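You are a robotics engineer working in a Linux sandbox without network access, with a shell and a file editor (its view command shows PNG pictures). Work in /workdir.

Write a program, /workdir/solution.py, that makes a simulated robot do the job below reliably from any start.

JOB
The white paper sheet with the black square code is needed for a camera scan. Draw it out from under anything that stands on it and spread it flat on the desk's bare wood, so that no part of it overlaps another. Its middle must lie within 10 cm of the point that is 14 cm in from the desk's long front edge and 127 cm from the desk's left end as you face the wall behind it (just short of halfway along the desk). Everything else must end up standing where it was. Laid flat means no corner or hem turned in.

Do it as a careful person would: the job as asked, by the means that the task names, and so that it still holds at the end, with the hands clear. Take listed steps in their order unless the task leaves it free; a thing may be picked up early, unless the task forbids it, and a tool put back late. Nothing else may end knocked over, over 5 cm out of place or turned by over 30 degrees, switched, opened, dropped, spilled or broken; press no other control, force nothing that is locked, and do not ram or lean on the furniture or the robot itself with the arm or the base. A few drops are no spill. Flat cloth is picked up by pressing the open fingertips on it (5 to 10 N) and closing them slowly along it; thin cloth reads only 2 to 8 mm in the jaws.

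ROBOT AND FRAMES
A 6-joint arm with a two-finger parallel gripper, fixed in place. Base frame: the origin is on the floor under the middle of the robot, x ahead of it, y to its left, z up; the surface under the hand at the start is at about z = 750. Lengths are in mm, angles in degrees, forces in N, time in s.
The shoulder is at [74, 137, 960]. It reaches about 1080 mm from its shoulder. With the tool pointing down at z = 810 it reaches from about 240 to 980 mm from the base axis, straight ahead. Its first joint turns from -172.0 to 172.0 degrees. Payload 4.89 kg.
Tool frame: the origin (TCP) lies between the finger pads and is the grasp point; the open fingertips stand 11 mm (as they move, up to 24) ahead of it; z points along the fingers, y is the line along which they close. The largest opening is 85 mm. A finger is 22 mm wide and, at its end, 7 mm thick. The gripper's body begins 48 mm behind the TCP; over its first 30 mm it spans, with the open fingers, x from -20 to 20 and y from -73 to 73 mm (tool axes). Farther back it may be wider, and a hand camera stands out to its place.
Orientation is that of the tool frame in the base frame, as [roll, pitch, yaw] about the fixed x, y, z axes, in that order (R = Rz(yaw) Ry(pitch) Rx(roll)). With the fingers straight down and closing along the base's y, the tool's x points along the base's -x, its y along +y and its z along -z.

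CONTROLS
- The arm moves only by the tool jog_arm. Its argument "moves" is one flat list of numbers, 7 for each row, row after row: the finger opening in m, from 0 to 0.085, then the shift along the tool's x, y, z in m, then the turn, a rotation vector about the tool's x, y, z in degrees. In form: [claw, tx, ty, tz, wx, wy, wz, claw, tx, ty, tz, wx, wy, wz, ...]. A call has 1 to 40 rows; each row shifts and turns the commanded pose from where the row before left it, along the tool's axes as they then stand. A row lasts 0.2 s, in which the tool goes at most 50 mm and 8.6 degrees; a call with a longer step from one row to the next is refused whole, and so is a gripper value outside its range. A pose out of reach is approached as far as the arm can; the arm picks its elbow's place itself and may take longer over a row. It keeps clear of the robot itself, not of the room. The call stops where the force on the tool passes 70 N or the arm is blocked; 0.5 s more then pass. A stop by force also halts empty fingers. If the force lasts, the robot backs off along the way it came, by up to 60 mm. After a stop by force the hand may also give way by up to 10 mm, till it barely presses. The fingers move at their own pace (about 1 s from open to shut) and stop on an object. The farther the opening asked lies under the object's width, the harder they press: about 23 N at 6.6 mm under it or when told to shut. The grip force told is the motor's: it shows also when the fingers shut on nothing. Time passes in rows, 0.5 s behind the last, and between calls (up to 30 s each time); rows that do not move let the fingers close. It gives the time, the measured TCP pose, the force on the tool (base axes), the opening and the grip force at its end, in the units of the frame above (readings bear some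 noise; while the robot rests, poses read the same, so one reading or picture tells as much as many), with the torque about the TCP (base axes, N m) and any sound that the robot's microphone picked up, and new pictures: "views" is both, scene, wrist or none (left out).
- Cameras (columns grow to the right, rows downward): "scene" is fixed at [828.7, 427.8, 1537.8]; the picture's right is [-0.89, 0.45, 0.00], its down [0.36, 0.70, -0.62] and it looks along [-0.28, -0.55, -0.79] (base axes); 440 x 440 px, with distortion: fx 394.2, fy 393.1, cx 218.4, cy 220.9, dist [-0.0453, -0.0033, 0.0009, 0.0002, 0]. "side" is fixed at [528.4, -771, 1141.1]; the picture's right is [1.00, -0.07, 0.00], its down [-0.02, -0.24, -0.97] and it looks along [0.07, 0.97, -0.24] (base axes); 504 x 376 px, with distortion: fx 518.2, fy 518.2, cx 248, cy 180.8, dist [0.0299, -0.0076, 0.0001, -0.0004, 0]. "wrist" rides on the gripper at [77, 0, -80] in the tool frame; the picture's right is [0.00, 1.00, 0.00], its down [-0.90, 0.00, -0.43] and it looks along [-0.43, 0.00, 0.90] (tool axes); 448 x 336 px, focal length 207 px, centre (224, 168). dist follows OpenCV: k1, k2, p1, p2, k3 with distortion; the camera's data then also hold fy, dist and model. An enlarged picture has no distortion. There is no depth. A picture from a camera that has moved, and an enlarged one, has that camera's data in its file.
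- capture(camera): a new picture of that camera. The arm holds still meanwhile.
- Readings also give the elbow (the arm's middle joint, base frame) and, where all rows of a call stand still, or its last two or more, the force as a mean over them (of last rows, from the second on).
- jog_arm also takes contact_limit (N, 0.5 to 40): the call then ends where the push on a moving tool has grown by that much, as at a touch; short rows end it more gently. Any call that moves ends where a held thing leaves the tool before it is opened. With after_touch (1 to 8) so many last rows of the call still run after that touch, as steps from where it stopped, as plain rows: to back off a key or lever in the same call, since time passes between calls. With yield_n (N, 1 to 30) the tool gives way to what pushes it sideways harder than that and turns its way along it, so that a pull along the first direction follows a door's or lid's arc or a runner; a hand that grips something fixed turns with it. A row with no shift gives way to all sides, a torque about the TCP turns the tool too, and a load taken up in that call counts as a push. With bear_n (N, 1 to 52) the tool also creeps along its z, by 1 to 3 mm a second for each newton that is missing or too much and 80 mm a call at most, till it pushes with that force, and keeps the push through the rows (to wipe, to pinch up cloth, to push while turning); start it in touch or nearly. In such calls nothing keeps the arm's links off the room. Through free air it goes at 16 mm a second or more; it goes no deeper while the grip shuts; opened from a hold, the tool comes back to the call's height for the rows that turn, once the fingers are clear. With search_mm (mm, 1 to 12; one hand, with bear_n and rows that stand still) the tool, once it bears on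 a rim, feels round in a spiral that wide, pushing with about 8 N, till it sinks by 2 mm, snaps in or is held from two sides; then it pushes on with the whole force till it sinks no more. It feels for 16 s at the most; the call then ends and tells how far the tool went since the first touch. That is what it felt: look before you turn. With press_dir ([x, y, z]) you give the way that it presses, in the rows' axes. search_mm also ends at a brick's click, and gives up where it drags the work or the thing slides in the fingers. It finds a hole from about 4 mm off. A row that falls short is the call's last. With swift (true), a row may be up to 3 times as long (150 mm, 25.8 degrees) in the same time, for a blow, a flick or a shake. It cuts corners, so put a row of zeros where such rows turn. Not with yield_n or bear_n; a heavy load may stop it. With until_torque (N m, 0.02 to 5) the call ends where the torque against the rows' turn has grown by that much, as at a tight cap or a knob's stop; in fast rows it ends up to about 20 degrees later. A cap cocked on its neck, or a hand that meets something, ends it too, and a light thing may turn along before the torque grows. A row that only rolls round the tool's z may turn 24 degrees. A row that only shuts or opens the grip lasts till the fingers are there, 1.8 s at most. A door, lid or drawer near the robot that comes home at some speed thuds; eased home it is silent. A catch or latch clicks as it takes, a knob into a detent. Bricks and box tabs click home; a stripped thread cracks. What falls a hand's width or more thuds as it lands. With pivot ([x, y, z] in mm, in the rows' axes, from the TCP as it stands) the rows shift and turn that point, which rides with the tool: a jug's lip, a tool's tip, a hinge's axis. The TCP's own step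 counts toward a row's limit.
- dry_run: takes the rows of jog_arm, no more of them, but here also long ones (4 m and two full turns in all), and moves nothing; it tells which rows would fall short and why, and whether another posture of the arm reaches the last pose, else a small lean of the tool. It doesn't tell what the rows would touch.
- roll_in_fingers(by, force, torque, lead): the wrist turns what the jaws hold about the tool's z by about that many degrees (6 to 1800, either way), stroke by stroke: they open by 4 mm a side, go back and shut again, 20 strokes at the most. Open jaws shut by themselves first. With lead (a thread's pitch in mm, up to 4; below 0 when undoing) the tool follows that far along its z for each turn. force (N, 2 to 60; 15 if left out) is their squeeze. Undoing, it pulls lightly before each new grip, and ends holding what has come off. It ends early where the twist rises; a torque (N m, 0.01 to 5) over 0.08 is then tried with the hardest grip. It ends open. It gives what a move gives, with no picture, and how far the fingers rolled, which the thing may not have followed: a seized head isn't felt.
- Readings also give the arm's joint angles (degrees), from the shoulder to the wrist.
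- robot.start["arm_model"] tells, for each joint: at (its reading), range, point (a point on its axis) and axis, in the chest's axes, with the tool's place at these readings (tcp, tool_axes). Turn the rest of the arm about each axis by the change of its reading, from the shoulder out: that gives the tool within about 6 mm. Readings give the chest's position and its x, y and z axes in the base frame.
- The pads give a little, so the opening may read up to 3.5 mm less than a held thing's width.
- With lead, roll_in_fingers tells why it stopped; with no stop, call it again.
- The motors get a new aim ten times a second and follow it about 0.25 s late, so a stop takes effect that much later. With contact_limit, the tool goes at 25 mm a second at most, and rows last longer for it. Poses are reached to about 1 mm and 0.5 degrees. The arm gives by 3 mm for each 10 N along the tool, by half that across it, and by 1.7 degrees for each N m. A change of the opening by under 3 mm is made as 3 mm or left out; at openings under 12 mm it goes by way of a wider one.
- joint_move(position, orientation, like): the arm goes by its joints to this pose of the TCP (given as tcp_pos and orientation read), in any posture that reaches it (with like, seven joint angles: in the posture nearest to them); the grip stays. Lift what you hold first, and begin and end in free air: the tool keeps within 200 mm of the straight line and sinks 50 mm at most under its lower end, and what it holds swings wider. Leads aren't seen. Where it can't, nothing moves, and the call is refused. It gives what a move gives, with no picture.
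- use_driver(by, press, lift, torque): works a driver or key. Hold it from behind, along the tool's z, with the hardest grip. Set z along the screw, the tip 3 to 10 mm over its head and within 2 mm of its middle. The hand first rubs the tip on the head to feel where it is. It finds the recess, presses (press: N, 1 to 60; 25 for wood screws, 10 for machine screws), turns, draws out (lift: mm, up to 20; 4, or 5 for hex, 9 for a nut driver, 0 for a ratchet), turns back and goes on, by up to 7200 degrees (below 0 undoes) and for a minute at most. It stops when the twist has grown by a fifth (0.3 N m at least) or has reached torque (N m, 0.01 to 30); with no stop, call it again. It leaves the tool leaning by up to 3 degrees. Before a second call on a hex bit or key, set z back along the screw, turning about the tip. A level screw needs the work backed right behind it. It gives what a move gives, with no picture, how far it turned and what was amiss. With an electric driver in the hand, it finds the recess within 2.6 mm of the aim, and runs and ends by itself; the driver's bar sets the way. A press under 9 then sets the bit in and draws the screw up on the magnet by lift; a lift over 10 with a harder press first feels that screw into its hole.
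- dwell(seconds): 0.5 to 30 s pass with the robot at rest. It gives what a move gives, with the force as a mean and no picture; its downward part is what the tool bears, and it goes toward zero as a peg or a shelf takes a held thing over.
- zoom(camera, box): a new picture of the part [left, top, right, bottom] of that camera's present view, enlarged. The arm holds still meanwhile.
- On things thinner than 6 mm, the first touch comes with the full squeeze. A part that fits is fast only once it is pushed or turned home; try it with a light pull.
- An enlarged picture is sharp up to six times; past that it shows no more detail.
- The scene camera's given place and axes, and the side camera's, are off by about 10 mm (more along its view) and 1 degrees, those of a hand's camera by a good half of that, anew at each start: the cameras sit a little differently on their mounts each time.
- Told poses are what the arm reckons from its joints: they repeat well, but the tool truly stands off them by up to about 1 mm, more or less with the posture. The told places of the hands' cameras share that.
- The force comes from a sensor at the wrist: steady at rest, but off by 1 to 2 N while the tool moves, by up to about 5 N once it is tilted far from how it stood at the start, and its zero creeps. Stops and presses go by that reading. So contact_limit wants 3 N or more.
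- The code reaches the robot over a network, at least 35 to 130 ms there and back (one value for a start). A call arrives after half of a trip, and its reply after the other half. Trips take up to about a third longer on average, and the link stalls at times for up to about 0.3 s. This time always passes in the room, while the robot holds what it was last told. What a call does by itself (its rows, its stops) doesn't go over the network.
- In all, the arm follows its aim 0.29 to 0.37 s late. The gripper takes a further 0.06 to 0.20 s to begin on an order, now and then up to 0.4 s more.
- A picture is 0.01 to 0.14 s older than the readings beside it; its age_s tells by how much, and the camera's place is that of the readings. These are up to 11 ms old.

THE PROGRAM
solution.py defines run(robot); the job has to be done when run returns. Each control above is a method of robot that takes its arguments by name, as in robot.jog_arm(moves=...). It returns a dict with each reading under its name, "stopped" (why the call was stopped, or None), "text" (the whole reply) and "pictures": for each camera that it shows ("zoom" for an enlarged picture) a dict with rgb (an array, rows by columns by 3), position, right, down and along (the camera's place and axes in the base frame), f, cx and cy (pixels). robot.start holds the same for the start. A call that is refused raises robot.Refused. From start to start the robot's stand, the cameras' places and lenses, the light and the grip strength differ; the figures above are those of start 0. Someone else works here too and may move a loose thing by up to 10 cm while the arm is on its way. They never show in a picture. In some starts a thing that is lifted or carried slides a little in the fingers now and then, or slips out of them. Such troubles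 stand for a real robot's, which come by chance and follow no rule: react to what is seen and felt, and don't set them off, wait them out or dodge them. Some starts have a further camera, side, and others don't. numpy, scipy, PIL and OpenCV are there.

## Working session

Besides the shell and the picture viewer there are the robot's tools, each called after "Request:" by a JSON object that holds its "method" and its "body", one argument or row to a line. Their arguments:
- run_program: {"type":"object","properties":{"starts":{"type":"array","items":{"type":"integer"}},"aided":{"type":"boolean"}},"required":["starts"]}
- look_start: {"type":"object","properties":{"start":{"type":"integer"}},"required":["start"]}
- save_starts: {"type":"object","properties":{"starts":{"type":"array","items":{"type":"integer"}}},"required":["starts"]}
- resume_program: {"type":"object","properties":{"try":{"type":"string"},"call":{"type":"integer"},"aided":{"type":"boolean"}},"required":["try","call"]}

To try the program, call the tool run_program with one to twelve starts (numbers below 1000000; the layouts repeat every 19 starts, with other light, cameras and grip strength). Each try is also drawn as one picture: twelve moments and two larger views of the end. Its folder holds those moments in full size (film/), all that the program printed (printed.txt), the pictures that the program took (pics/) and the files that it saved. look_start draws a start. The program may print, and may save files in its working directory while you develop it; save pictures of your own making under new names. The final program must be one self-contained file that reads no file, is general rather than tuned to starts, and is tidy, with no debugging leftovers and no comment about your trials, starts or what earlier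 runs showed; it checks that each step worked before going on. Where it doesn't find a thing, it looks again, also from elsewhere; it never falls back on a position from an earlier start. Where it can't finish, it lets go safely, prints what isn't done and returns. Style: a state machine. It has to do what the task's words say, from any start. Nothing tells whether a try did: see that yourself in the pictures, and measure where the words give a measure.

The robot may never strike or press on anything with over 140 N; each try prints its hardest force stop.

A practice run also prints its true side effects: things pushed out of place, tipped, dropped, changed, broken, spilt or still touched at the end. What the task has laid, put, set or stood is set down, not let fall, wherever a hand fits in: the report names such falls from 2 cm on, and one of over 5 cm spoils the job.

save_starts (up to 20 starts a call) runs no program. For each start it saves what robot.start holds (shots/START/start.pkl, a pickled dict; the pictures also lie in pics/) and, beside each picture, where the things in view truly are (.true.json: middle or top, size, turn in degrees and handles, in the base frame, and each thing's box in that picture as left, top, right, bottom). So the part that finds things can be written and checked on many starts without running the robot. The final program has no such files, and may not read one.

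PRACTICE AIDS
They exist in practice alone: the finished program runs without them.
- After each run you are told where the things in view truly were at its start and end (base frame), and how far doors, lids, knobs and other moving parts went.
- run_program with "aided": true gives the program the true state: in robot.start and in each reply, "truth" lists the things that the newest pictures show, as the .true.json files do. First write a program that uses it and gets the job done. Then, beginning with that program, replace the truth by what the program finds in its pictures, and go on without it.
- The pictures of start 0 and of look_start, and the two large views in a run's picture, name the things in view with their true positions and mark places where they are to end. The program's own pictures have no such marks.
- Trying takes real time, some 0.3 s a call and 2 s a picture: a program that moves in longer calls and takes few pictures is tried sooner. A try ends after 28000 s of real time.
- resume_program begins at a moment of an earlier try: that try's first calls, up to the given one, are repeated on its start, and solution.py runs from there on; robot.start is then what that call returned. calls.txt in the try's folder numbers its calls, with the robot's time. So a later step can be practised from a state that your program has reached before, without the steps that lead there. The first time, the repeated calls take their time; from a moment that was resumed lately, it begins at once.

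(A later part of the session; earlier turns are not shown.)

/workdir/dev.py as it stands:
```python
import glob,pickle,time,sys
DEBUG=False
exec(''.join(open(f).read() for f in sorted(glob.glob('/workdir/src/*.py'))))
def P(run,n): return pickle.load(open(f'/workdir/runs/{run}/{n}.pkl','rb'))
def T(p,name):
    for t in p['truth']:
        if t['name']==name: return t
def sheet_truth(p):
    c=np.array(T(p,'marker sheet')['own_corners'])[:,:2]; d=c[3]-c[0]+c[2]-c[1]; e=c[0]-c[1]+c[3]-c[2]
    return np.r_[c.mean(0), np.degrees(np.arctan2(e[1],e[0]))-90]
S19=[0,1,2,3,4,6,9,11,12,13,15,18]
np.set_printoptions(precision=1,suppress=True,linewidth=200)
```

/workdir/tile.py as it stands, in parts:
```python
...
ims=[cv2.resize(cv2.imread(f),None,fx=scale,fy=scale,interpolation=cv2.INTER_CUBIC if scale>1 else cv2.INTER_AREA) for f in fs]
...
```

```bash
cd /workdir && grep -n "===" runs/023_start3/log.txt | head -40; awk '/DRAW_SHEET/{f=1} f' runs/023_start3/log.txt | cut -c1-330 | head -110
```

```text
1:=== call 0 FIND_SHEET
5:=== call 2 CALIBRATE
20:=== call 15 MEASURE_DESK
26:=== call 19 NOTE_PLACES
35:=== call 25 PARK_PHONE
70:=== call 58 PARK_PHONE
74:=== call 60 DRAW_SHEET
92:=== call 76 DRAW_SHEET
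103:=== call 85 DRAW_SHEET
107:=== call 87 FIND_WIRES
111:=== call 89 RETURN_WIRES
119:=== call 95 RETURN_WIRES
142:=== call 116 RETURN_WIRES
154:=== call 126 RETURN_WIRES
168:=== call 138 RETURN_WIRES
184:=== call 152 RETURN_WIRES
196:=== call 162 RETURN_WIRES
212:=== call 176 RETURN_WIRES
214:=== call 176 RETURN_RECEIVER
226:=== call 186 RETURN_RECEIVER
230:=== call 188 LAY_SHEET
242:=== call 198 RETURN_RECEIVER
250:=== call 204 RETURN_RECEIVER
258:=== call 210 RETURN_RECEIVER
266:=== call 216 RETURN_RECEIVER
274:=== call 222 RETURN_RECEIVER
282:=== call 228 RETURN_RECEIVER
290:=== call 234 RETURN_RECEIVER
292:=== call 234 LAY_SHEET
304:=== call 244 RETURN_RECEIVER
306:=== call 244 LAY_SHEET
318:=== call 254 RETURN_RECEIVER
320:=== call 254 LAY_SHEET
332:=== call 264 RETURN_RECEIVER
334:=== call 264 LAY_SHEET
346:=== call 274 RETURN_RECEIVER
348:=== call 274 LAY_SHEET
360:=== call 284 RETURN_RECEIVER
362:=== call 284 LAY_SHEET
374:=== call 294 RETURN_RECEIVER
    -> DRAW_SHEET {'sheet': [917.1, 61.3, -22.5], 'phone': [698.9, -276.7, -2.1], 'receiver': [938.0, 169.7, 1.0]}
=== call 60 DRAW_SHEET
 61 109.5 jog [620.5, -83.3, 1004.3] [-179.4, -60.2, -0.9] F [-0.5, 0.8, 1.0] op 84.8 0.0    
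 62 113.4 joi [479.6, -82.5, 1052.6] [179.8, 0.0, -179.9] F [-0.3, 0.7, 0.3] op 84.8 0.0    
 63 115.5 jog [713.5, 34.3, 1028.9] [-179.7, 16.9, -172.2] F [-0.1, 0.3, 0.8] op 84.8 0.0    
 64 zoom sheet(917,62,-22.6 top754 open1.0) video(938,172,793 y1 t73)
 65 117.3 jog [683.1, 98.0, 904.0] [-180.0, 38.2, 179.9] F [0.1, 0.4, 1.2] op 0.0 31.8    
 66 119.2 jog [801.4, 193.4, 812.7] [180.0, 38.0, 179.9] F [0.2, 0.1, 1.0] op 0.0 36.7    
 67 121.0 jog [891.6, 198.1, 796.3] [-180.0, 37.9, -179.6] F [-0.3, 0.4, 1.2] op 0.0 36.5    
 68 122.9 jog [891.5, 197.8, 779.4] [180.0, 38.0, -179.6] F [0.3, 0.4, 2.3] op 0.0 36.5 {'contact_limit': 3.5} stopped in row 7: the force on the tool changed by as much as was aske  sheet(917,62,-22.6 top754 open1.0) video(938,172,793 y1 t73) usb s(844,294,758 y86 t90) black(1006,76,754) red j(1017,74,754)
 69 124.3 jog [891.4, 197.8, 778.9] [179.9, 38.6, -179.6] F [-2.8, 0.3, 17.7] op 0.0 35.9 {'bear_n': 20.0}   sheet(917,62,-22.6 top754 open1.0) video(939,172,793 y1 t73) usb s(844,294,758 y86 t90) black(1006,76,754) red j(1017,74,754)
 70 126.9 jog [872.7, 200.8, 778.8] [-180.0, 39.2, 179.9] F [15.3, -3.0, 19.2] op 0.0 36.1 {'bear_n': 20.0}   sheet(901,65,-22.0 top763 open1.0) video(921,175,793 y1 t73) usb s(844,294,758 y86 t90) black(991,80,756) red j(1001,79,758)
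 71 129.9 jog [840.7, 206.2, 778.7] [179.8, 37.8, 179.8] F [10.3, -2.4, 19.4] op 0.0 36.6 {'bear_n': 20.0}   sheet(869,71,-21.2 top757 open1.0) video(889,181,793 y2 t73) usb s(844,294,758 y86 t90) black(960,87,754) red j(970,85,754)
 72 132.2 jog [816.7, 206.9, 778.9] [-179.9, 37.7, -179.6] F [9.8, 0.4, 19.6] op 0.0 35.9 {'bear_n': 20.0}   sheet(859,75,-15.3 top754 open1.0) video(867,187,793 y8 t73) usb s(844,294,758 y86 t90) black(948,99,754) red j(958,99,754)
 73 134.8 jog [791.1, 203.0, 778.9] [179.9, 38.1, 179.9] F [10.3, 2.0, 21.1] op 0.0 35.9 {'bear_n': 20.0}   sheet(850,77,-8.1 top754 open1.0) video(844,188,793 y14 t73) usb s(843,294,758 y86 t90) black(936,112,754) red j(946,113,754)
 74 137.3 jog [775.7, 218.8, 778.9] [-179.5, 37.8, -180.0] F [6.8, -8.0, 20.0] op 0.0 36.5 {'bear_n': 20.0}   sheet(824,88,-13.1 top757 open1.0) video(827,200,793 y10 t73) usb s(843,294,758 y86 t90) black(913,116,754) red j(923,116,754)
 75 138.7 jog [773.5, 222.3, 798.6] [179.9, 36.3, -179.8] F [0.2, 0.9, 0.5] op 0.0 36.0    
 76 140.5 jog [683.7, 123.0, 902.1] [-180.0, 38.0, -179.9] F [0.2, 0.8, 1.0] op 0.0 36.4    
    -> DRAW_SHEET {'sheet': [800.8, 82.2, -22.5], 'phone': [698.9, -276.7, -2.1], 'receiver': [938.1, 169.9, 1.0]}
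=== call 76 DRAW_SHEET
 77 142.2 jog [595.9, 55.2, 1030.2] [-179.7, 17.2, -172.3] F [0.4, 0.8, 0.2] op 85.1 0.1    
 78 zoom sheet(821,90,-13.3 top753 open1.0) video(825,201,793 y9 t73) phone(696,-275,825 y-3 t77)
 79 144.2 jog [722.1, 57.9, 912.2] [179.7, -0.1, -174.3] F [-0.7, 0.2, 0.1] op 0.0 36.6    
 80 146.6 jog [751.7, 66.9, 793.1] [-179.9, -0.3, -174.7] F [-0.5, 0.1, 0.2] op 0.0 36.5    
 81 148.7 jog [752.2, 66.9, 775.0] [180.0, -0.3, -174.6] F [-0.2, 0.1, 1.0] op 0.0 36.3 {'contact_limit': 3.5} stopped in row 7: the force on the tool changed by as much as was aske  sheet(821,90,-13.3 top754 open1.0) video(825,201,793 y9 t73) black(910,116,754) red j(921,116,754) usb s(843,294,758 y86 t90)
 82 150.0 jog [752.1, 67.0, 774.8] [-179.9, 0.0, -174.6] F [-1.1, -0.2, 13.1] op 0.0 35.9 {'bear_n': 12.0}   sheet(821,90,-13.4 top754 open1.0) video(825,201,793 y9 t73) black(910,116,754) red j(921,116,754) usb s(843,294,758 y86 t90)
 83 153.0 jog [711.2, 62.2, 774.5] [179.8, 0.3, 174.7] F [4.6, 1.4, 12.4] op 0.0 36.1 {'bear_n': 12.0}   sheet(784,72,-24.1 top754 open1.0) video(808,181,793 y-1 t73) black(876,82,754) red j(886,80,754) usb s(843,294,758 y86 t90)
 84 154.4 jog [708.5, 61.8, 799.2] [-179.9, -0.1, 174.7] F [-0.1, 0.1, -0.6] op 0.0 36.8    
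 85 156.1 jog [688.6, 51.9, 972.6] [-179.9, 0.0, 174.7] F [-0.3, 0.2, -0.5] op 0.0 36.2    
    -> DRAW_SHEET {'sheet': [779.9, 69.9, -24.5], 'phone': [698.9, -276.7, -2.1], 'receiver': [823.4, 199.2, 10.0]}
=== call 85 DRAW_SHEET
 86 157.7 jog [576.6, 42.9, 1029.2] [-180.0, 17.2, -172.5] F [-0.1, 0.7, 0.4] op 85.1 0.0    
 87 zoom sheet(783,72,-24.1 top754 open1.0) video(808,181,793 y-1 t73) phone(696,-275,825 y-3 t77)
    -> FIND_WIRES {'sheet': [782.4, 71.2, -24.1], 'phone': [698.9, -276.7, -2.1], 'receiver': [806.3, 179.0, -0.6]}
=== call 87 FIND_WIRES
 88 160.2 jog [850.7, 84.0, 977.6] [179.7, -12.7, -158.3] F [-0.8, -0.2, 0.2] op 85.1 0.0    
 89 zoom sheet(783,72,-24.1 top754 open1.0) video(808,181,793 y-1 t73) black(876,82,754) red j(886,80,754)
    -> RETURN_WIRES {'sheet': [782.4, 71.2, -24.1], 'phone': [698.9, -276.7, -2.1], 'receiver': [806.3, 179.0, -0.6], 'dark wire': [881.6, 78.0, -20.0], 'red wire': [892.7, 75.9, -22.1]}
=== call 89 RETURN_WIRES
 90 162.0 jog [849.9, 114.3, 995.1] [-179.9, 1.7, -132.1] F [-0.4, -0.1, 0.2] op 85.1 0.1    
 91 zoom sheet(783,72,-24.1 top754 open1.0) video(808,181,793 y-1 t73) black(876,82,754) red j(886,80,754) usb s(843,294,758 y86 t90)
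 92 164.1 jog [835.1, 101.0, 975.0] [-179.9, 8.1, -132.8] F [-0.2, 0.4, 0.5] op 85.1 0.0    
 93 zoom sheet(783,72,-24.1 top754 open1.0) video(808,181,793 y-1 t73) black(876,82,754) red j(886,80,754)
 94 170.4 jog [864.5, 125.6, 973.4] [179.5, 0.5, -129.0] F [-0.3, -0.3, 0.3] op 85.1 0.0    
 95 zoom sheet(783,72,-24.1 top754 open1.0) video(808,181,793 y-1 t73) black(876,82,754) red j(886,80,754)
    -> RETURN_WIRES {'sheet': [782.4, 71.2, -24.1], 'phone': [698.9, -276.7, -2.1], 'receiver': [806.3, 179.0, -0.6], 'dark wire': [881.6, 78.0, -20.0], 'red wire': [892.7, 75.9, -22.1]}
=== call 95 RETURN_WIRES
 96 182.9 jog [849.4, 115.1, 995.5] [-179.8, 1.4, -132.0] F [-0.2, -0.1, 0.1] op 85.1 0.1    
 97 zoom sheet(783,72,-24.1 top754 open1.0) video(808,181,793 y-1 t73) black(876,82,754) red j(886,80,754) usb s(843,294,758 y86 t90)
 98 186.0 jog [855.6, 72.3, 980.8] [179.9, -9.7, -165.0] F [-0.7, 0.1, 0.3] op 85.1 0.0    
 99 zoom sheet(783,72,-24.1 top754 open1.0) video(808,181,793 y-1 t73) black(876,82,754) red j(886,80,754)
100 188.9 jog [859.7, 68.7, 982.4] [180.0, -8.7, -168.2] F [-0.6, 0.2, -0.3] op 85.1 0.0    
101 zoom sheet(783,72,-24.1 top754 open1.0) video(808,181,793 y-1 t73) black(876,82,754) red j(886,80,754)
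102 192.3 jog [901.2, 71.1, 963.0] [179.8, 0.3, 169.8] F [-0.5, 0.0, -0.1] op 20.1 0.1    
103 199.8 jog [901.5, 70.6, 796.4] [-179.7, 0.0, 169.9] F [0.0, 0.2, 0.4] op 20.1 0.0 {'contact_limit': 6.0}   sheet(783,72,-24.1 top754 open1.0) red j(886,80,754) black(876,82,754) video(808,181,793 y-1 t73)
104 201.4 jog [885.3, 75.7, 786.4] [-179.8, -0.5, 169.4] F [0.2, 0.1, 0.4] op 20.1 0.1 {'contact_limit': 6.0}   sheet(783,72,-24.1 top754 open1.0) red j(886,80,754) black(876,82,754) video(808,181,793 y-1 t73)
105 203.4 jog [885.4, 75.7, 778.7] [-179.8, -0.5, 169.4] F [-0.6, -0.3, 1.8] op 20.1 0.1 {'contact_limit': 3.5} stopped in row 7: the force on the tool changed by as much as was aske  sheet(783,72,-24.1 top754 open1.0) red j(886,80,754) black(876,82,754) video(808,181,793 y-1 t73)
106 204.8 jog [885.4, 75.7, 778.6] [-179.8, -0.4, 169.4] F [-0.3, 0.1, 2.7] op 20.1 0.1 {'bear_n': 3.0}   sheet(783,72,-24.1 top754 open1.0) red j(886,80,754) black(876,82,754) video(808,181,793 y-1 t73)
107 207.2 jog [903.8, 74.3, 778.9] [179.9, 0.0, 169.8] F [-1.5, -0.4, 1.5] op 20.1 0.2 {'bear_n': np.float64(3.0)}   sheet(783,72,-24.1 top754 open1.0) red j(900,79,754) black(892,81,754) video(808,181,793 y-1 t73)
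108 209.7 jog [924.2, 74.3, 778.8] [179.9, 0.0, 169.8] F [-1.9, -0.1, 2.0] op 20.1 0.0 {'bear_n': np.float64(3.0)}   sheet(783,72,-24.1 top754 open1.0) red j(917,79,754) black(905,82,754) video(808,181,793 y-1 t73)
109 212.1 jog [942.6, 74.2, 778.5] [179.9, -0.1, 170.3] F [-2.3, -0.2, 2.0] op 20.1 0.2 {'bear_n': np.float64(3.0)}   sheet(784,72,-24.1 top754 open1.0) red j(934,79,755) black(916,83,754) video(808,181,793 y-1 t73)
110 214.2 jog [959.0, 75.0, 778.8] [-179.8, 9.8, 170.8] F [-0.9, 0.0, 0.9] op 20.1 0.2 {'bear_n': np.float64(3.4801289839572207)}   sheet(784,72,-24.1 top754 open1.0) red j(952,78,755) black(916,83,754) video(808,181,793 y-1 t73)
111 216.4 jog [971.9, 74.3, 779.4] [179.8, 20.1, 170.3] F [-2.3, 0.6, 4.0] op 20.1 0.2 {'bear_n': np.float64(4.0046164254794965)}   sheet(784,72,-24.1 top754 open1.0) red j(967,76,754) black(916,83,754) video(808,181,793 y-1 t73)
112 218.6 jog [987.3, 75.4, 779.5] [-179.7, 30.5, 170.8] F [-2.1, 0.1, 3.6] op 20.1 0.1 {'bear_n': np.float64(4.529103867001772)}   sheet(784,72,-24.1 top754 open1.0) red j(986,77,754) black(916,83,754) video(808,181,793 y-1 t73)
113 220.9 jog [1001.1, 76.2, 778.5] [179.6, 41.1, 170.7] F [-3.1, 1.0, 5.0] op 20.1 0.2 {'bear_n': np.float64(5.05)}   sheet(784,72,-24.1 top754 open1.0) red j(1003,77,755) black(916,83,754)
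114 221.9 jog [1002.0, 75.7, 785.2] [179.5, 41.1, 170.6] F [0.4, 0.3, 0.5] op 20.1 0.1    
115 223.6 jog [935.8, 74.4, 799.9] [-179.9, 5.0, 179.8] F [0.1, 0.0, 0.4] op 20.1 0.0    
116 226.2 jog [911.1, 73.9, 962.7] [180.0, 0.2, -179.9] F [-0.2, -0.3, -0.6] op 20.1 0.2    
    -> RETURN_WIRES {'sheet': [782.4, 71.2, -24.1], 'phone': [698.9, -276.7, -2.1], 'receiver': [806.3, 179.0, -0.6], 'dark wire': [1016.1, 74.8, -18.4], 'red wire': [1016.1, 74.8, -18.4]}
=== call 116 RETURN_WIRES
117 227.4 jog [885.0, 63.9, 1006.7] [-179.9, 8.7, -174.7] F [-0.1, 0.2, 0.6] op 85.1 0.2    
118 zoom sheet(784,72,-24.1 top754 open1.0) black(916,83,754) video(808,181,793 y-1 t73) red j(1003,77,755)
119 229.6 jog [869.7, 51.4, 984.5] [-180.0, 14.6, -170.7] F [0.2, 0.5, 0.6] op 85.1 0.0    
120 zoom sheet(784,72,-24.1 top754 open1.0) black(916,83,754) video(808,181,793 y-1 t73) red j(1003,77,755)
121 235.7 jog [885.1, 63.4, 1006.0] [179.7, 9.0, -175.0] F [0.0, 0.2, 0.0] op 85.1 0.0    
122 zoom sheet(784,72,-24.1 top754 open1.0) black(916,83,754) video(808,181,793 y-1 t73) red j(1003,77,755)
123 238.6 jog [869.7, 51.5, 985.7] [-179.7, 14.2, -170.4] F [0.2, 0.7, 0.5] op 85.1 0.1    
124 zoom sheet(784,72,-24.1 top754 open1.0) black(916,83,754) video(808,181,793 y-1 t73) red j(1003,77,755)
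125 248.0 jog [903.9, 69.8, 984.6] [180.0, 8.5, -177.4] F [-0.4, -0.1, 0.7] op 85.1 0.2    
126 zoom sheet(784,72,-24.1 top754 open1.0) black(916,83,754) video(808,181,793 y-1 t73) red j(1003,77,755)
    -> RETURN_WIRES {'sheet': [782.4, 71.2, -24.1], 'phone': [698.9, -276.7, -2.1], 'receiver': [806.3, 179.0, -0.6], 'dark wire': [1016.1, 74.8, -18.4], 'red wire': [1016.1, 74.8, -18.4]}
=== call 126 RETURN_WIRES
127 267.4 jog [884.6, 44.8, 1007.3] [179.9, 9.6, 172.8] F [-0.1, -0.1, 0.1] op 85.1 0.1    
128 zoom sheet(784,72,-24.1 top754 open1.0) black(916,83,754) video(808,181,793 y-1 t73) red j(1003,77,755)
129 269.7 jog [871.1, 32.3, 984.8] [179.8, 14.5, 177.9] F [0.3, 0.1, 0.4] op 85.1 0.1    
130 zoom sheet(784,72,-24.1 top754 open1.0) black(916,83,754) video(808,181,793 y-1 t73) red j(1003,77,755)
131 275.9 jog [902.9, 49.4, 985.5] [-179.8, 8.8, 169.3] F [-0.6, -0.2, 0.2] op 85.1 0.2    
132 zoom sheet(784,72,-24.1 top754 open1.0) black(916,83,754) video(808,181,793 y-1 t73) red j(1003,77,755)
133 288.9 jog [885.1, 63.5, 1006.9] [179.9, 9.0, -174.8] F [-0.1, -0.1, 0.0] op 85.1 0.1    
134 zoom sheet(784,72,-24.1 top754 open1.0) black(916,83,754) video(808,181,793 y-1 t73) red j(1003,77,755)
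135 291.7 jog [869.8, 51.7, 984.7] [-179.9, 14.4, -170.5] F [0.2, 0.3, 0.9] op 85.1 0.1    
136 zoom sheet(784,72,-24.1 top754 open1.0) black(916,83,754) video(808,181,793 y-1 t73) red j(1003,77,755)
137 300.6 jog [903.6, 70.0, 985.5] [179.7, 8.5, -177.7] F [-0.4, -0.3, 0.2] op 85.1 0.0    
138 zoom sheet(784,72,-24.1 top754 open1.0) black(916,83,754) video(808,181,793 y-1 t73) red j(1003,77,755)
    -> RETURN_WIRES {'sheet': [782.4, 71.2, -24.1], 'phone': [698.9, -276.7, -2.1], 'receiver': [806.3, 179.0, -0.6], 'dark wire': [1016.1, 74.8, -18.4], 'red wire': [1016.1, 74.8, -18.4]}
=== call 138 RETURN_WIRES
139 319.6 jog [892.9, 80.2, 1024.0] [-179.8, 19.9, -165.4] F [0.4, 0.5, 0.6] op 85.1 0.0    
140 zoom sheet(784,72,-24.1 top754 open1.0) video(808,181,793 y-1 t73) black(916,83,754) red j(1003,77,755)
141 321.7 jog [875.6, 65.1, 1003.1] [179.8, 24.8, -163.7] F [0.4, 1.2, 1.2] op 85.1 0.0    
142 zoom sheet(784,72,-24.1 top754 open1.0) video(808,181,793 y-1 t73) black(916,83,754) red j(1003,77,755)
143 328.0 jog [885.0, 64.2, 1005.9] [-180.0, 9.1, -174.7] F [0.1, 0.2, 0.2] op 85.1 0.0    
144 zoom sheet(784,72,-24.1 top754 open1.0) video(808,181,793 y-1 t73) black(916,83,754) red j(1003,77,755)
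145 330.9 jog [883.9, 63.3, 1007.0] [179.9, 9.1, -175.1] F [0.1, 0.3, 0.2] op 85.1 0.1    
146 zoom sheet(784,72,-24.1 top754 open1.0) video(808,181,793 y-1 t73) black(916,83,754) red j(1003,77,755)
147 333.9 jog [901.2, 70.7, 962.1] [-179.9, -0.2, -176.6] F [-0.3, 0.5, 0.0] op 19.5 0.1    
148 341.2 jog [901.4, 70.3, 797.5] [-179.8, 0.2, -177.1] F [-0.1, -0.3, 0.4] op 20.1 0.1 {'contact_limit': 6.0}   sheet(784,72,-24.1 top754 open1.0) black(916,83,754) red j(1003,77,755) video(808,181,793 y-1 t73) usb s(843,294,758 y86 t90)
149 347.0 jog [1011.7, 110.1, 792.8] [179.8, 21.5, -176.8] F [0.5, 0.4, 1.0] op 20.1 0.0 {'contact_limit': 6.0} stopped in row 26: the force on the tool changed by as much as was ask  sheet(784,72,-24.1 top754 open1.0) red j(1004,77,755) black(916,83,754) video(808,181,793 y-1 t73) usb s(843,294,758 y86 t90)
150 347.9 jog [1011.2, 109.6, 800.6] [179.8, 22.0, -176.8] F [-0.4, 0.4, -0.4] op 20.1 0.1    
151 349.9 jog [936.2, 73.7, 800.7] [-179.9, 5.1, -179.9] F [-0.1, 0.0, 0.2] op 20.1 0.0    
152 352.5 jog [911.1, 74.2, 962.6] [-179.9, 0.1, -179.9] F [0.0, -0.3, -0.3] op 20.1 0.0    
```

```bash
cd /workdir && awk '/DRAW_SHEET/{f=1} f' runs/023_start1/log.txt | cut -c1-300 | sed -e 's/usb s([^)]*)//' | awk '/=== call.*DRAW_SHEET/{g=1} g' | head -100
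```

```text
=== call 60 DRAW_SHEET
 61 107.1 jog [620.1, -181.1, 1004.7] [179.5, -60.1, 0.1] F [-1.2, -1.2, 3.1] op 85.2 0.1    
 62 110.8 joi [480.4, -180.9, 1053.7] [179.8, 0.1, 179.9] F [0.1, 0.1, 0.1] op 85.2 0.1    
 63 112.8 jog [712.5, -63.5, 1030.5] [-179.7, 16.7, -172.1] F [0.1, -0.3, 1.2] op 85.2 0.1    
 64 zoom sheet(917,-37,-22.6 top754 open1.0) video(938,72,793 y1 t73)
 65 114.4 jog [681.4, -1.2, 905.2] [179.8, 37.8, 179.7] F [-0.3, -0.8, 2.3] op 0.0 16.0    
 66 116.3 jog [802.0, 93.9, 815.5] [179.7, 38.0, 179.7] F [-0.5, -0.7, 2.5] op 0.0 29.7    
 67 118.0 jog [890.7, 98.6, 797.2] [-179.8, 38.4, -179.9] F [-0.4, -0.5, 1.7] op 0.0 29.6    
 68 119.9 jog [890.3, 98.8, 779.6] [-179.8, 38.5, 180.0] F [-0.3, -0.5, 3.5] op 0.0 29.9 {'contact_limit': 3.5} stopped in row 7: the force on the tool changed by as much as was aske  sheet(917,-37,-22.6 top754 open1.0) video(938,72,793 y1 t73)  black(1006,-23,754) red j(10
 69 121.2 jog [890.3, 98.8, 779.1] [-179.8, 39.1, -179.9] F [-3.2, -0.8, 19.5] op 0.0 30.5 {'bear_n': 20.0}   sheet(917,-37,-22.6 top754 open1.0) video(938,72,793 y1 t73)  black(1006,-23,754) red j(1017,-26,754)
 70 123.7 jog [872.1, 101.0, 778.6] [-179.6, 39.1, -179.7] F [13.2, -3.8, 19.3] op 0.0 29.9 {'bear_n': 20.0}   sheet(903,-36,-21.9 top763 open1.0) video(923,75,793 y2 t73)  black(992,-20,756) red j(1003,-22,758)
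 71 126.6 jog [840.6, 107.6, 778.8] [179.5, 37.7, 179.6] F [9.0, -3.5, 19.5] op 0.0 29.9 {'bear_n': 20.0}   sheet(870,-28,-21.9 top756 open1.0) video(890,82,793 y1 t73)  black(960,-14,754) red j(971,-16,754)
 72 128.9 jog [817.1, 108.4, 778.8] [179.9, 37.7, -179.7] F [9.3, 0.0, 19.4] op 0.0 29.7 {'bear_n': 20.0}   sheet(855,-26,-18.2 top757 open1.0) video(868,85,793 y5 t73)  black(945,-5,754) red j(956,-6,754)
 73 131.3 jog [793.7, 104.4, 778.7] [179.9, 38.2, 180.0] F [9.2, 1.0, 19.8] op 0.0 29.9 {'bear_n': 20.0}   sheet(840,-26,-14.8 top763 open1.0) video(846,84,793 y8 t73)  black(929,-1,754) red j(940,-2,754)
 74 133.8 jog [777.5, 120.1, 778.7] [-179.4, 37.9, 180.0] F [4.9, -8.6, 20.1] op 0.0 29.6 {'bear_n': 20.0}   sheet(809,-16,-20.9 top761 open1.0) video(828,94,793 y2 t73)  black(901,0,754) red j(912,-1,754)
 75 135.1 jog [774.5, 122.9, 799.5] [-179.7, 36.6, -179.7] F [-0.2, -0.8, 1.8] op 0.0 29.5    
 76 136.8 jog [684.4, 23.5, 903.7] [-179.9, 38.1, 179.8] F [-0.4, -0.3, 2.0] op 0.0 29.9    
    -> DRAW_SHEET {'sheet': [803.7, -16.2, -22.7], 'phone': [698.7, -374.7, -3.6], 'receiver': [937.3, 70.8, 0.5]}
=== call 76 DRAW_SHEET
 77 138.4 jog [600.5, -43.8, 1031.1] [179.7, 17.1, -172.6] F [0.0, -0.2, 0.5] op 84.9 0.0    
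 78 zoom sheet(808,-14,-21.2 top763 open1.0) video(826,96,793 y2 t73)
 79 140.3 jog [719.7, -2.6, 913.2] [-179.9, -0.3, -178.3] F [0.5, 0.3, 0.1] op 0.0 29.7    
 80 142.3 jog [751.4, 7.0, 794.2] [-179.9, -0.2, -178.3] F [0.5, 0.3, -0.5] op 0.0 30.1    
 81 144.4 jog [751.3, 7.1, 775.0] [-179.9, -0.1, -178.3] F [0.2, 0.3, 0.5] op 0.0 29.6 {'contact_limit': 3.5} stopped in row 7: the force on the tool changed by as much as was aske  sheet(807,-14,-21.1 top764 open1.0) video(826,96,793 y2 t73) black(900,1,754) red j(911,-1,754) usb s(843,195,758 y86 
 82 145.7 jog [751.5, 7.0, 774.8] [-179.9, 0.0, -178.3] F [-3.4, 0.8, 13.2] op 0.0 29.5 {'bear_n': 12.0}   sheet(808,-14,-21.0 top763 open1.0) video(826,96,793 y2 t73) black(900,1,754) red j(911,-1,754) 
 83 147.8 jog [729.2, -3.3, 774.7] [-180.0, 0.6, 178.6] F [4.2, 2.7, 12.1] op 0.0 29.8 {'bear_n': 12.0}   sheet(785,-28,-24.5 top763 open1.0) video(810,81,793 y-1 t73) black(878,-18,754) red j(889,-20,754) 
 84 149.0 jog [726.8, -3.9, 798.6] [-179.9, 0.0, 178.5] F [0.3, 0.3, -0.5] op 0.0 29.8    
 85 150.7 jog [706.9, -14.0, 974.4] [-180.0, 0.1, 178.5] F [0.1, 0.2, -0.3] op 0.0 29.5    
    -> DRAW_SHEET {'sheet': [782.4, -28.6, -24.8], 'phone': [698.7, -374.7, -3.6], 'receiver': [825.1, 94.0, 1.8]}
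=== call 85 DRAW_SHEET
 86 152.3 jog [579.2, -55.4, 1030.4] [179.8, 17.0, -172.7] F [0.1, 0.0, 0.8] op 84.9 0.0    
 87 zoom sheet(785,-28,-24.5 top762 open1.0) video(810,81,793 y-1 t73) phone(699,-375,825 y-3 t77)
    -> FIND_WIRES {'sheet': [785.0, -27.9, -24.9], 'phone': [698.7, -374.7, -3.6], 'receiver': [809.0, 79.3, -1.7]}
=== call 87 FIND_WIRES
 88 154.7 jog [852.1, -18.3, 979.9] [-179.9, -12.1, -160.8] F [0.2, 0.7, -1.2] op 84.9 0.0    
 89 zoom sheet(785,-28,-24.5 top762 open1.0) video(810,81,793 y-1 t73) black(878,-18,754)
    -> RETURN_WIRES {'sheet': [785.0, -27.9, -24.9], 'phone': [698.7, -374.7, -3.6], 'receiver': [809.0, 79.3, -1.7], 'dark wire': [885.6, -59.4, -24.9], 'red wire': [895.5, -23.4, -22.6]}
=== call 89 RETURN_WIRES
 90 155.7 jog [856.4, -28.4, 982.2] [179.8, -10.0, -166.6] F [0.4, 0.6, -0.9] op 84.9 0.1    
 91 zoom sheet(785,-28,-24.5 top762 open1.0) video(810,81,793 y-1 t73) black(878,-18,754)
 92 158.6 jog [859.3, -30.4, 985.1] [179.9, -7.5, -169.7] F [0.7, 0.5, -0.8] op 84.9 0.1    
 93 zoom sheet(785,-28,-24.5 top762 open1.0) video(810,81,793 y-1 t73) black(878,-18,754)
 94 161.8 jog [856.6, -54.5, 983.2] [179.8, -9.5, 168.9] F [0.2, 0.4, -0.6] op 84.9 0.0    
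 95 zoom sheet(785,-28,-24.5 top762 open1.0) black(878,-18,754) red j(889,-20,754) video(810,81,793 y-1 t73)
 96 167.5 jog [899.5, -26.6, 963.8] [180.0, -0.2, 172.9] F [0.3, 0.3, -0.5] op 20.5 0.1    
 97 174.8 jog [899.9, -26.9, 799.6] [179.9, 0.4, 172.9] F [0.3, 0.2, 0.2] op 20.5 0.0 {'contact_limit': 6.0}   sheet(785,-28,-24.5 top762 open1.0) red j(889,-20,754) black(878,-18,754) video(810,81,793 y-1 t73)
 98 179.1 jog [856.3, -101.1, 789.0] [-179.4, 0.2, 173.2] F [0.4, 4.3, -0.4] op 20.5 0.1 {'contact_limit': 6.0}   sheet(785,-28,-24.5 top762 open1.0) black(878,-18,754) red j(889,-20,754) video(810,81,793 y-1 t73)
 99 180.3 jog [856.6, -101.4, 788.8] [-179.1, 0.5, 173.2] F [0.1, 1.7, -0.1] op 20.5 0.2 {'contact_limit': 3.5} stopped in row 3: the force on the tool changed by as much as was aske  sheet(785,-28,-24.5 top762 open1.0) black(878,-18,754) red j(889,-20,754) video(810,81,793 y-1 t73)
100 181.2 jog [856.5, -101.1, 795.0] [-179.9, 0.0, 172.9] F [0.5, 0.8, -3.9] op 20.5 0.0    
101 183.6 jog [934.3, -24.1, 802.2] [-179.8, 4.9, 179.9] F [0.0, -0.3, -0.3] op 20.5 0.1    
102 186.1 jog [909.2, -24.9, 963.9] [-179.9, 0.1, 179.9] F [0.4, 0.1, -0.7] op 20.5 0.0    
    -> RETURN_WIRES {'sheet': [785.0, -27.9, -24.9], 'phone': [698.7, -374.7, -3.6], 'receiver': [809.0, 79.3, -1.7], 'dark wire': [851.6, -99.4, -14.4], 'red wire': [895.5, -23.4, -22.6]}
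=== call 102 RETURN_WIRES
103 187.3 jog [855.9, -28.1, 983.4] [-180.0, -9.7, -167.1] F [0.7, 0.4, -1.0] op 85.2 0.0    
104 zoom sheet(785,-28,-24.5 top762 open1.0) video(810,81,793 y-1 t73) black(878,-18,754)
105 190.0 jog [859.9, -31.2, 985.2] [179.7, -7.9, -169.8] F [0.2, 0.5, -0.8] op 85.2 0.1    
106 zoom sheet(785,-28,-24.5 top762 open1.0) video(810,81,793 y-1 t73) black(878,-18,754)
107 193.9 jog [836.3, -84.4, 980.3] [179.9, -11.4, 134.7] F [0.6, 0.0, -0.9] op 85.2 0.1    
108 zoom sheet(785,-28,-24.5 top762 open1.0) black(878,-18,754) red j(889,-20,754)
109 199.7 jog [832.0, -90.5, 953.2] [179.8, -9.3, 154.1] F [0.3, 0.0, -0.2] op 85.2 0.0    
110 zoom sheet(785,-28,-24.5 top762 open1.0) black(878,-18,754) red j(889,-20,754)
111 220.3 jog [900.0, -26.9, 964.4] [-179.8, 0.3, 177.9] F [0.8, 0.2, -0.7] op 20.1 0.0    
112 227.8 jog [900.0, -27.1, 797.2] [-179.8, -0.2, 177.3] F [0.5, 0.0, 0.0] op 20.1 0.1 {'contact_limit': 6.0}   sheet(785,-28,-24.5 top762 open1.0) red j(889,-20,754) black(878,-18,754) video(810,81,793 y-1 t73)
113 232.6 jog [854.9, -106.7, 792.0] [179.7, 0.1, 177.7] F [0.5, 0.1, -0.7] op 20.1 0.1 {'contact_limit': 6.0} stopped in row 21: the force on the tool changed by as much as was ask  sheet(785,-28,-24.5 top762 open1.0) black(878,-18,754) red j(889,-20,754) video(810,81,793 y-1 t73)
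114 233.5 jog [855.1, -106.8, 800.0] [179.8, 0.1, 177.7] F [0.6, 0.4, -0.7] op 20.1 0.0    
115 235.8 jog [934.9, -23.6, 801.3] [-179.9, 4.8, 179.7] F [0.2, -0.2, -0.1] op 20.1 0.0    
116 238.2 jog [908.3, -25.6, 964.2] [180.0, 0.4, 180.0] F [0.7, 0.0, -0.5] op 20.1 0.0    
    -> RETURN_WIRES {'sheet': [785.0, -27.9, -24.9], 'phone': [698.7, -374.7, -3.6], 'receiver': [809.0, 79.3, -1.7], 'dark wire': [808.6, -179.4, -4.6], 'red wire': [895.5, -24.4, -22.6]}
=== call 116 RETURN_WIRES
117 239.5 jog [856.1, -28.5, 982.7] [179.5, -9.9, -167.0] F [0.3, 0.4, -1.0] op 85.2 0.1    
118 zoom sheet(785,-28,-24.5 top762 open1.0) video(810,81,793 y-1 t73) black(878,-18,754)
119 242.2 jog [859.7, -31.6, 984.8] [-179.8, -7.8, -170.1] F [0.2, 0.3, -1.2] op 85.2 0.1    
120 zoom sheet(785,-28,-24.5 top762 open1.0) video(810,81,793 y-1 t73) black(878,-18,754)
121 247.1 jog [801.6, -115.3, 991.7] [179.9, -2.4, 95.4] F [0.4, 0.3, -0.5] op 85.2 0.1    
122 zoom sheet(785,-28,-24.5 top762 open1.0) black(878,-18,754) red j(889,-20,754)
123 254.5 jog [898.8, -26.9, 963.7] [-179.5, -0.4, -178.9] F [0.4, 0.3, -0.3] op 20.5 0.1    
124 261.7 jog [899.5, -25.7, 799.0] [179.8, 0.0, -179.5] F [0.7, 0.2, -0.1] op 20.5 0.0 {'contact_limit': 6.0}   sheet(785,-28,-24.5 top762 open1.0) red j(889,-20,754) black(878,-18,754) video(810,81,793 y-1 t73)
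125 266.7 jog [853.3, -111.7, 794.8] [179.8, 0.1, -179.3] F [0.6, 0.0, 0.1] op 20.5 0.0 {'contact_limit': 6.0} stopped in row 22: the force on the tool changed by as much as was ask  sheet(785,-28,-24.5 top762 open1.0) black(878,-18,754) red j(889,-20,754) video(810,81,793 y-1 t73)
126 267.6 jog [853.5, -111.4, 801.9] [179.7, 0.1, -179.3] F [0.1, 0.1, -0.5] op 20.5 0.1    
127 269.9 jog [934.7, -24.0, 801.2] [179.9, 5.3, 179.9] F [0.3, 0.0, -0.3] op 20.5 0.0    
128 272.3 jog [910.8, -24.8, 964.6] [-180.0, -0.1, -180.0] F [0.6, 0.0, -0.3] op 20.5 0.1    
    -> RETURN_WIRES {'sheet': [785.0, -27.9, -24.9], 'phone': [698.7, -374.7, -3.6], 'receiver': [809.0, 79.3, -1.7], 'dark wire': [787.6, -218.4, 1.4], 'red wire': [895.5, -24.4, -23.4]}
=== call 128 RETURN_WIRES
129 273.7 jog [855.2, -28.2, 982.9] [179.9, -10.1, -167.1] F [0.5, 0.5, -1.1] op 85.2 0.0    
130 zoom sheet(785,-28,-24.5 top762 open1.0) video(810,81,793 y-1 t73) black(878,-18,754)
131 276.5 jog [859.5, -31.6, 984.6] [-180.0, -8.1, -170.2] F [0.1, 0.5, -0.8] op 85.2 0.0    
132 zoom sheet(785,-28,-24.5 top762 open1.0) video(810,81,793 y-1 t73) black(878,-18,754)
133 281.7 jog [790.7, -123.0, 997.8] [179.5, 3.1, 87.4] F [0.8, 0.6, -0.6] op 85.2 0.1    
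134 zoom sheet(785,-28,-24.5 top762 open1.0) black(878,-18,754) red j(889,-20,754) video(810,81,793 y-1 t73)
135 287.3 jog [780.8, -142.8, 969.5] [-179.8, 2.7, 94.9] F [0.7, 0.3, -0.1] op 85.2 0.1    
136 zoom sheet(785,-28,-24.5 top762 open1.0) black(878,-18,754) red j(889,-20,754) phone(699,-375,825 y-3 t77)
137 308.2 jog [802.3, -117.5, 983.2] [179.6, 6.7, 81.4] F [0.2, 0.4, -1.1] op 85.2 0.1    
138 zoom sheet(785,-28,-24.5 top762 open1.0) black(878,-18,754) red j(889,-20,754)
    -> RETURN_WIRES {'sheet': [785.0, -27.9, -24.9], 'phone': [698.7, -374.7, -3.6], 'receiver': [809.0, 79.3, -1.7], 'dark wire': [787.6, -218.4, 1.4], 'red wire': [895.5, -24.4, -23.4]}
=== call 138 RETURN_WIRES
139 342.0 jog [855.5, -28.2, 983.1] [179.8, -9.8, -167.2] F [0.8, 0.2, -1.1] op 85.2 0.1    
140 zoom sheet(785,-28,-24.5 top762 open1.0) video(810,81,793 y-1 t73) black(878,-18,754)
141 344.6 jog [859.2, -31.0, 985.4] [179.9, -8.1, -170.1] F [0.4, 0.2, -0.9] op 85.2 0.1    
142 zoom sheet(785,-28,-24.5 top762 open1.0) video(810,81,793 y-1 t73) black(878,-18,754)
143 349.8 jog [790.8, -124.2, 998.3] [179.4, 3.1, 87.5] F [0.7, 0.3, -0.7] op 85.2 0.0    
```

```bash
cd /workdir && cat tile.py; cat > show.py <<'E'
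"""show.py out cols scale run:n ..."""
import sys,pickle,numpy as np,cv2
from PIL import Image
out,cols,sc=sys.argv[1],int(sys.argv[2]),float(sys.argv[3]); ims=[]
for a in sys.argv[4:]:
    r,ns=a.split(':')
    for n in ns.split(','):
        p=pickle.load(open(f'/workdir/runs/{r}/v{int(n):03d}.pkl','rb')); im=cv2.resize(np.array(p['rgb']),None,fx=sc,fy=sc,interpolation=cv2.INTER_CUBIC)
        cv2.putText(im,f'{r[-7:]}:{n}',(5,15),0,0.5,(255,255,0),1); ims.append(im)
h=max(i.shape[0] for i in ims); w=max(i.shape[1] for i in ims); rows=(len(ims)+cols-1)//cols
o=np.zeros((rows*h,cols*w,3),np.uint8)
for k,i in enumerate(ims): o[k//cols*h:k//cols*h+i.shape[0],k%cols*w:k%cols*w+i.shape[1]]=i
Image.fromarray(o).save(out); print(o.shape)
E
python show.py pics/a.png 3 1 023_start3:87,89,91,97,99,101,118,120,126
```

```text
import sys,cv2,numpy as np
out,cols,scale=sys.argv[1],int(sys.argv[2]),float(sys.argv[3]);fs=sys.argv[4:]
ims=[cv2.resize(cv2.imread(f),None,fx=scale,fy=scale,interpolation=cv2.INTER_CUBIC if scale>1 else cv2.INTER_AREA) for f in fs]
h=max(a.shape[0] for a in ims);w=max(a.shape[1] for a in ims)
M=np.zeros((h*((len(ims)+cols-1)//cols),w*cols,3),np.uint8)
for k,a in enumerate(ims):
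    cv2.putText(a,'/'.join(fs[k].split('/')[-1:])[:-4],(3,14),0,0.5,(255,0,255),1)
    M[k//cols*h:k//cols*h+a.shape[0],k%cols*w:k%cols*w+a.shape[1]]=a
cv2.imwrite(out,M);print(M.shape)
(1008, 1344, 3)
```

View /workdir/pics/a.png

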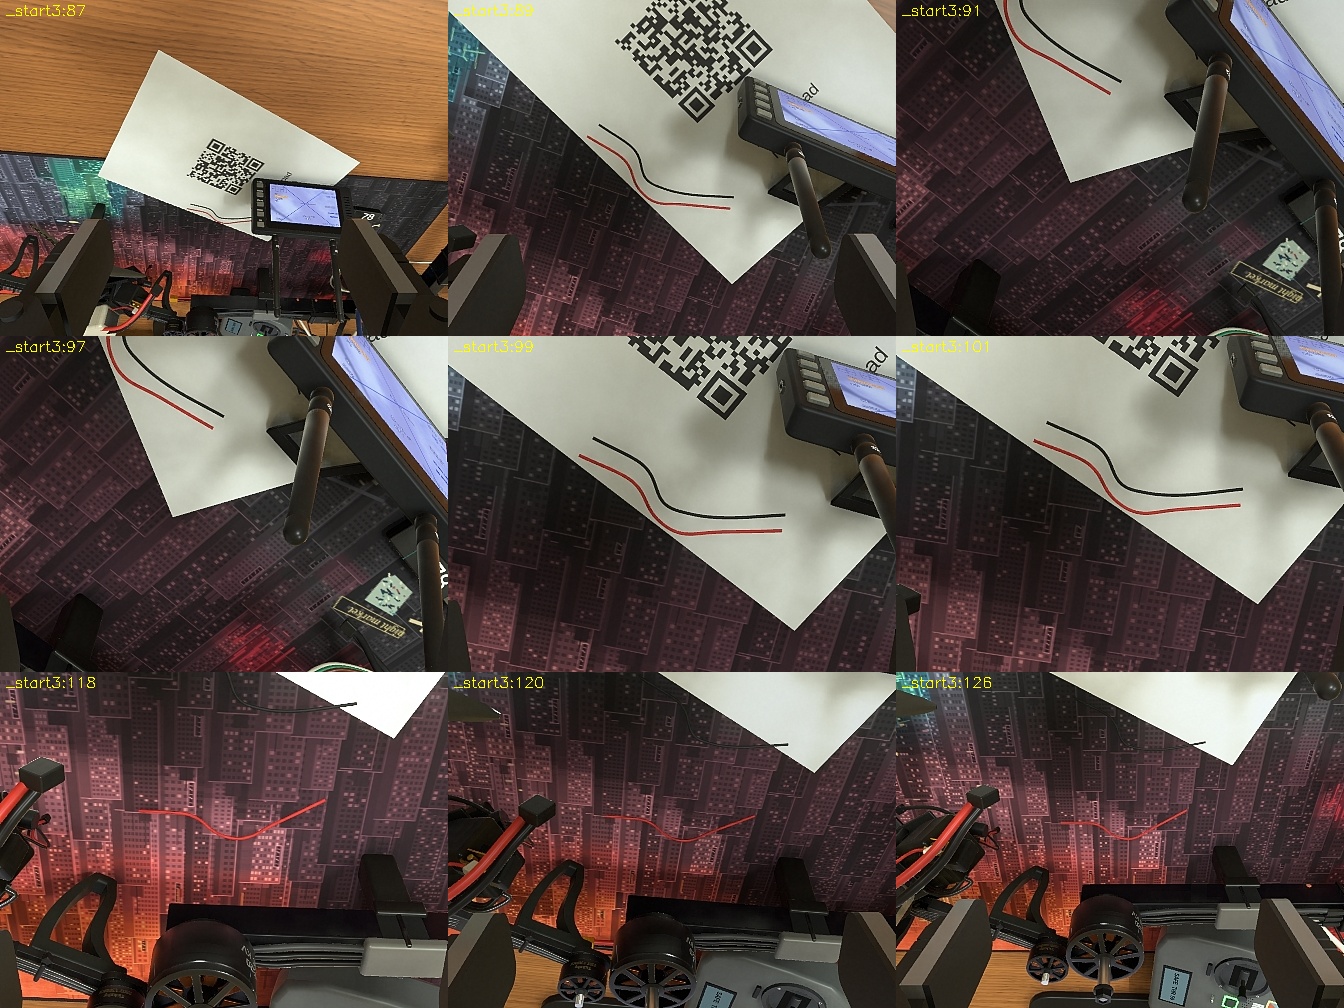

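```bash
cd /workdir && python show.py pics/a.png 3 1 023_start1:78,87,89,91,93,95 && python - <<'E'
from dev import *
for r in ('023_start1','023_start3'):
    d=P(r,'j089'); print([(len(c),red) for c,red in d['wires']])
    p=P(r,'v089')
    for n in ('black jumper wire','red jumper wire','marker sheet'):
        print(T(p,n))
E
```

```text
(672, 1344, 3)
[(37, np.False_), (39, np.True_), (89, np.False_)]
{'name': 'black jumper wire', 'centre': [878.0, -18.0, 754.0], 'corners': [[876.0, 39.0, 754.0], [876.0, 39.0, 754.0], [861.0, -73.0, 754.0], [861.0, -73.0, 754.0]], 'top_z': 754.0}
None
{'name': 'marker sheet', 'centre': [785.0, -28.0, 752.0], 'corners': [[942.0, 64.0, 753.0], [751.0, 150.0, 762.0], [628.0, -119.0, 750.0], [819.0, -206.0, 753.0]], 'top_z': 762.0, 'own_corners': [[751.0, 150.0, 762.0], [628.0, -119.0, 750.0], [819.0, -206.0, 753.0], [942.0, 64.0, 753.0]], 'lies_open': 1.0}
[(24, np.False_), (37, np.False_), (39, np.True_)]
{'name': 'black jumper wire', 'centre': [876.0, 82.0, 754.0], 'corners': [[874.0, 138.0, 754.0], [874.0, 138.0, 754.0], [859.0, 27.0, 754.0], [859.0, 27.0, 754.0]], 'top_z': 754.0}
{'name': 'red jumper wire', 'centre': [886.0, 80.0, 754.0], 'corners': [[883.0, 139.0, 754.0], [883.0, 139.0, 754.0], [870.0, 22.0, 754.0], [870.0, 22.0, 754.0]], 'top_z': 754.0}
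{'name': 'marker sheet', 'centre': [783.0, 72.0, 752.0], 'corners': [[939.0, 165.0, 753.0], [748.0, 250.0, 753.0], [627.0, -21.0, 750.0], [818.0, -106.0, 753.0]], 'top_z': 754.0, 'own_corners': [[748.0, 250.0, 753.0], [627.0, -21.0, 750.0], [818.0, -106.0, 753.0], [939.0, 165.0, 753.0]], 'lies_open': 1.0}
```

View /workdir/pics/a.png

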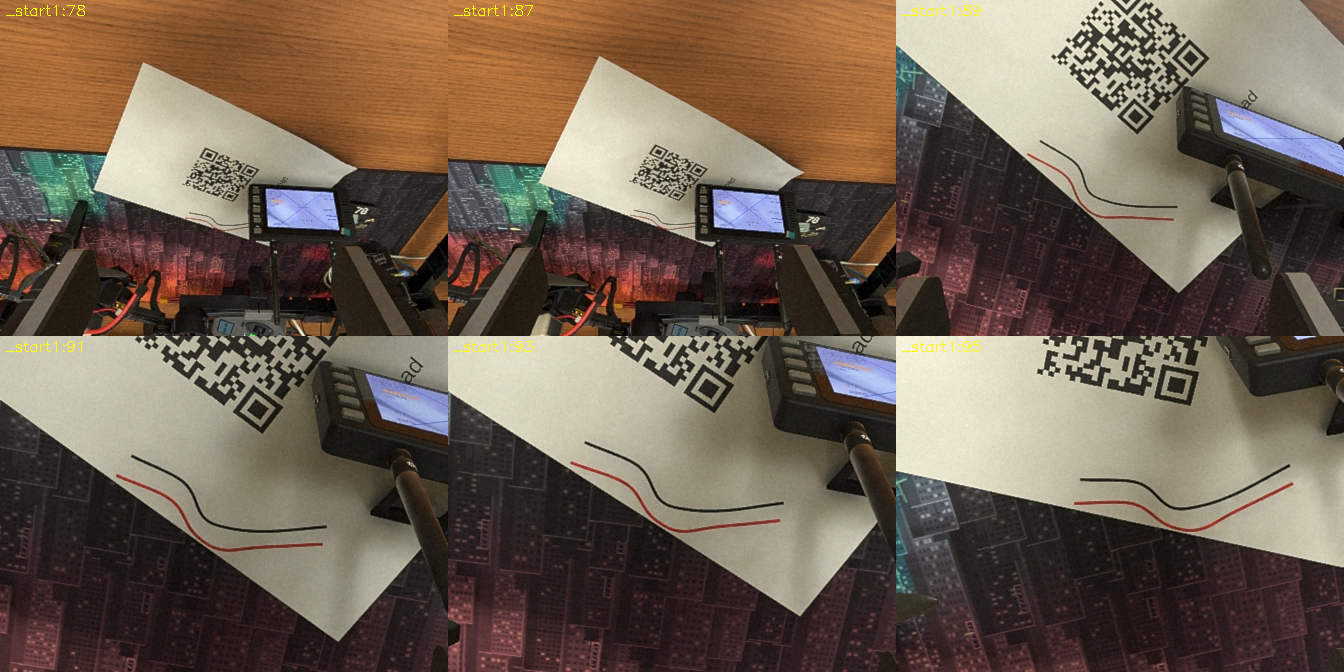

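```bash
cd /workdir && grep -o "sheet([^)]*)" runs/023_start1/log.txt | uniq -c | sed -n 1,60p | tail -42; cat runs/023_start1/printed.txt | uniq -c | head -40; cat body.py | head -60
```

```text
     19 sheet(622,-145,-9.1 top763 open1.0)
      2 sheet(622,-145,-9.0 top763 open1.0)
      1 sheet(618,-140,-10.9 top767 open1.0)
      1 sheet(620,-136,-11.6 top788 open0.97)
      1 sheet(609,-136,-14.9 top759 open1.0)
      2 sheet(609,-136,-14.7 top759 open1.0)
      1 sheet(611,-135,-14.6 top773 open1.0)
      1 sheet(616,-134,-12.2 top774 open0.99)
      1 sheet(611,-136,-13.9 top758 open1.0)
      1 sheet(611,-136,-14.1 top759 open1.0)
      1 sheet(611,-136,-14.0 top759 open1.0)
      1 sheet(612,-134,-14.0 top769 open1.0)
      1 sheet(616,-134,-12.2 top774 open1.0)
      1 sheet(611,-135,-14.1 top758 open1.0)
      2 sheet(612,-135,-13.9 top759 open1.0)
      1 sheet(612,-134,-14.0 top770 open1.0)
      1 sheet(619,-134,-11.7 top778 open0.99)
      1 sheet(612,-134,-13.9 top757 open1.0)
      1 sheet(612,-134,-13.9 top758 open1.0)
      1 sheet(612,-135,-13.9 top758 open1.0)
      1 sheet(613,-134,-13.7 top764 open1.0)
      1 sheet(621,-135,-11.2 top782 open0.99)
      1 sheet(613,-135,-13.5 top756 open1.0)
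      2 sheet(613,-135,-13.2 top758 open1.0)
      1 sheet(613,-135,-13.3 top759 open1.0)
      1 sheet(620,-135,-11.9 top785 open0.99)
      1 sheet(612,-134,-13.9 top756 open1.0)
      2 sheet(612,-134,-13.8 top758 open1.0)
      1 sheet(612,-134,-13.8 top759 open1.0)
      1 sheet(620,-134,-11.7 top782 open0.99)
      1 sheet(612,-134,-13.7 top756 open1.0)
      1 sheet(612,-134,-13.7 top758 open1.0)
      1 sheet(612,-134,-13.7 top757 open1.0)
      1 sheet(613,-134,-13.7 top759 open1.0)
      1 sheet(619,-134,-11.8 top779 open0.99)
      1 sheet(613,-134,-13.6 top756 open1.0)
      2 sheet(613,-134,-13.5 top758 open1.0)
      1 sheet(613,-133,-13.4 top759 open1.0)
      1 sheet(617,-134,-12.5 top778 open1.0)
      1 sheet(613,-134,-13.5 top756 open1.0)
      1 sheet(613,-134,-13.4 top758 open1.0)
      1 sheet(613,-134,-13.3 top758 open1.0)
      1 Setback in putting the wires back: the fingertips did not land where they should.
      1 Setback in putting the wires back: the hand was stopped near [ 855. -107.  792.].
      1 Setback in putting the wires back: the hand was stopped near [ 853. -112.  795.].
      3 Setback in putting the wires back: the dark wire is not in sight.
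      6 Setback in putting the receiver back: the receiver is not in sight.
      3 The phone has slipped or touched something; taking a new hold.
      6 Setback in putting the phone back: the phone is not in sight.
      1 Not done: putting the wires back (the dark wire is not in sight).
      1 Not done: putting the receiver back (the receiver is not in sight).
      1 Not done: laying the sheet flat in its place (it did not come right).
      1 Not done: putting the phone back (the phone is not in sight).
def run(robot):
    a = Arm(robot)
    R=att(0,38)
    a.go([680,100,900],R,claw=0); a.go([800,195,810],R)
    stroke(a, [898, 200], [[-25, 3]]*4+[[-15,18]], 20, R)
    a.go([720,90,830],att(0))
    stroke(a, [755, 90], [[-17, 12]]*3, 12, att(0))
    a.go([720, 60, 1000], att(0, -5), claw=85)
    a.go([860, 60, 1000], att(0, -10)); st(keep(a,'p2',[880,75,753],2),a)
```

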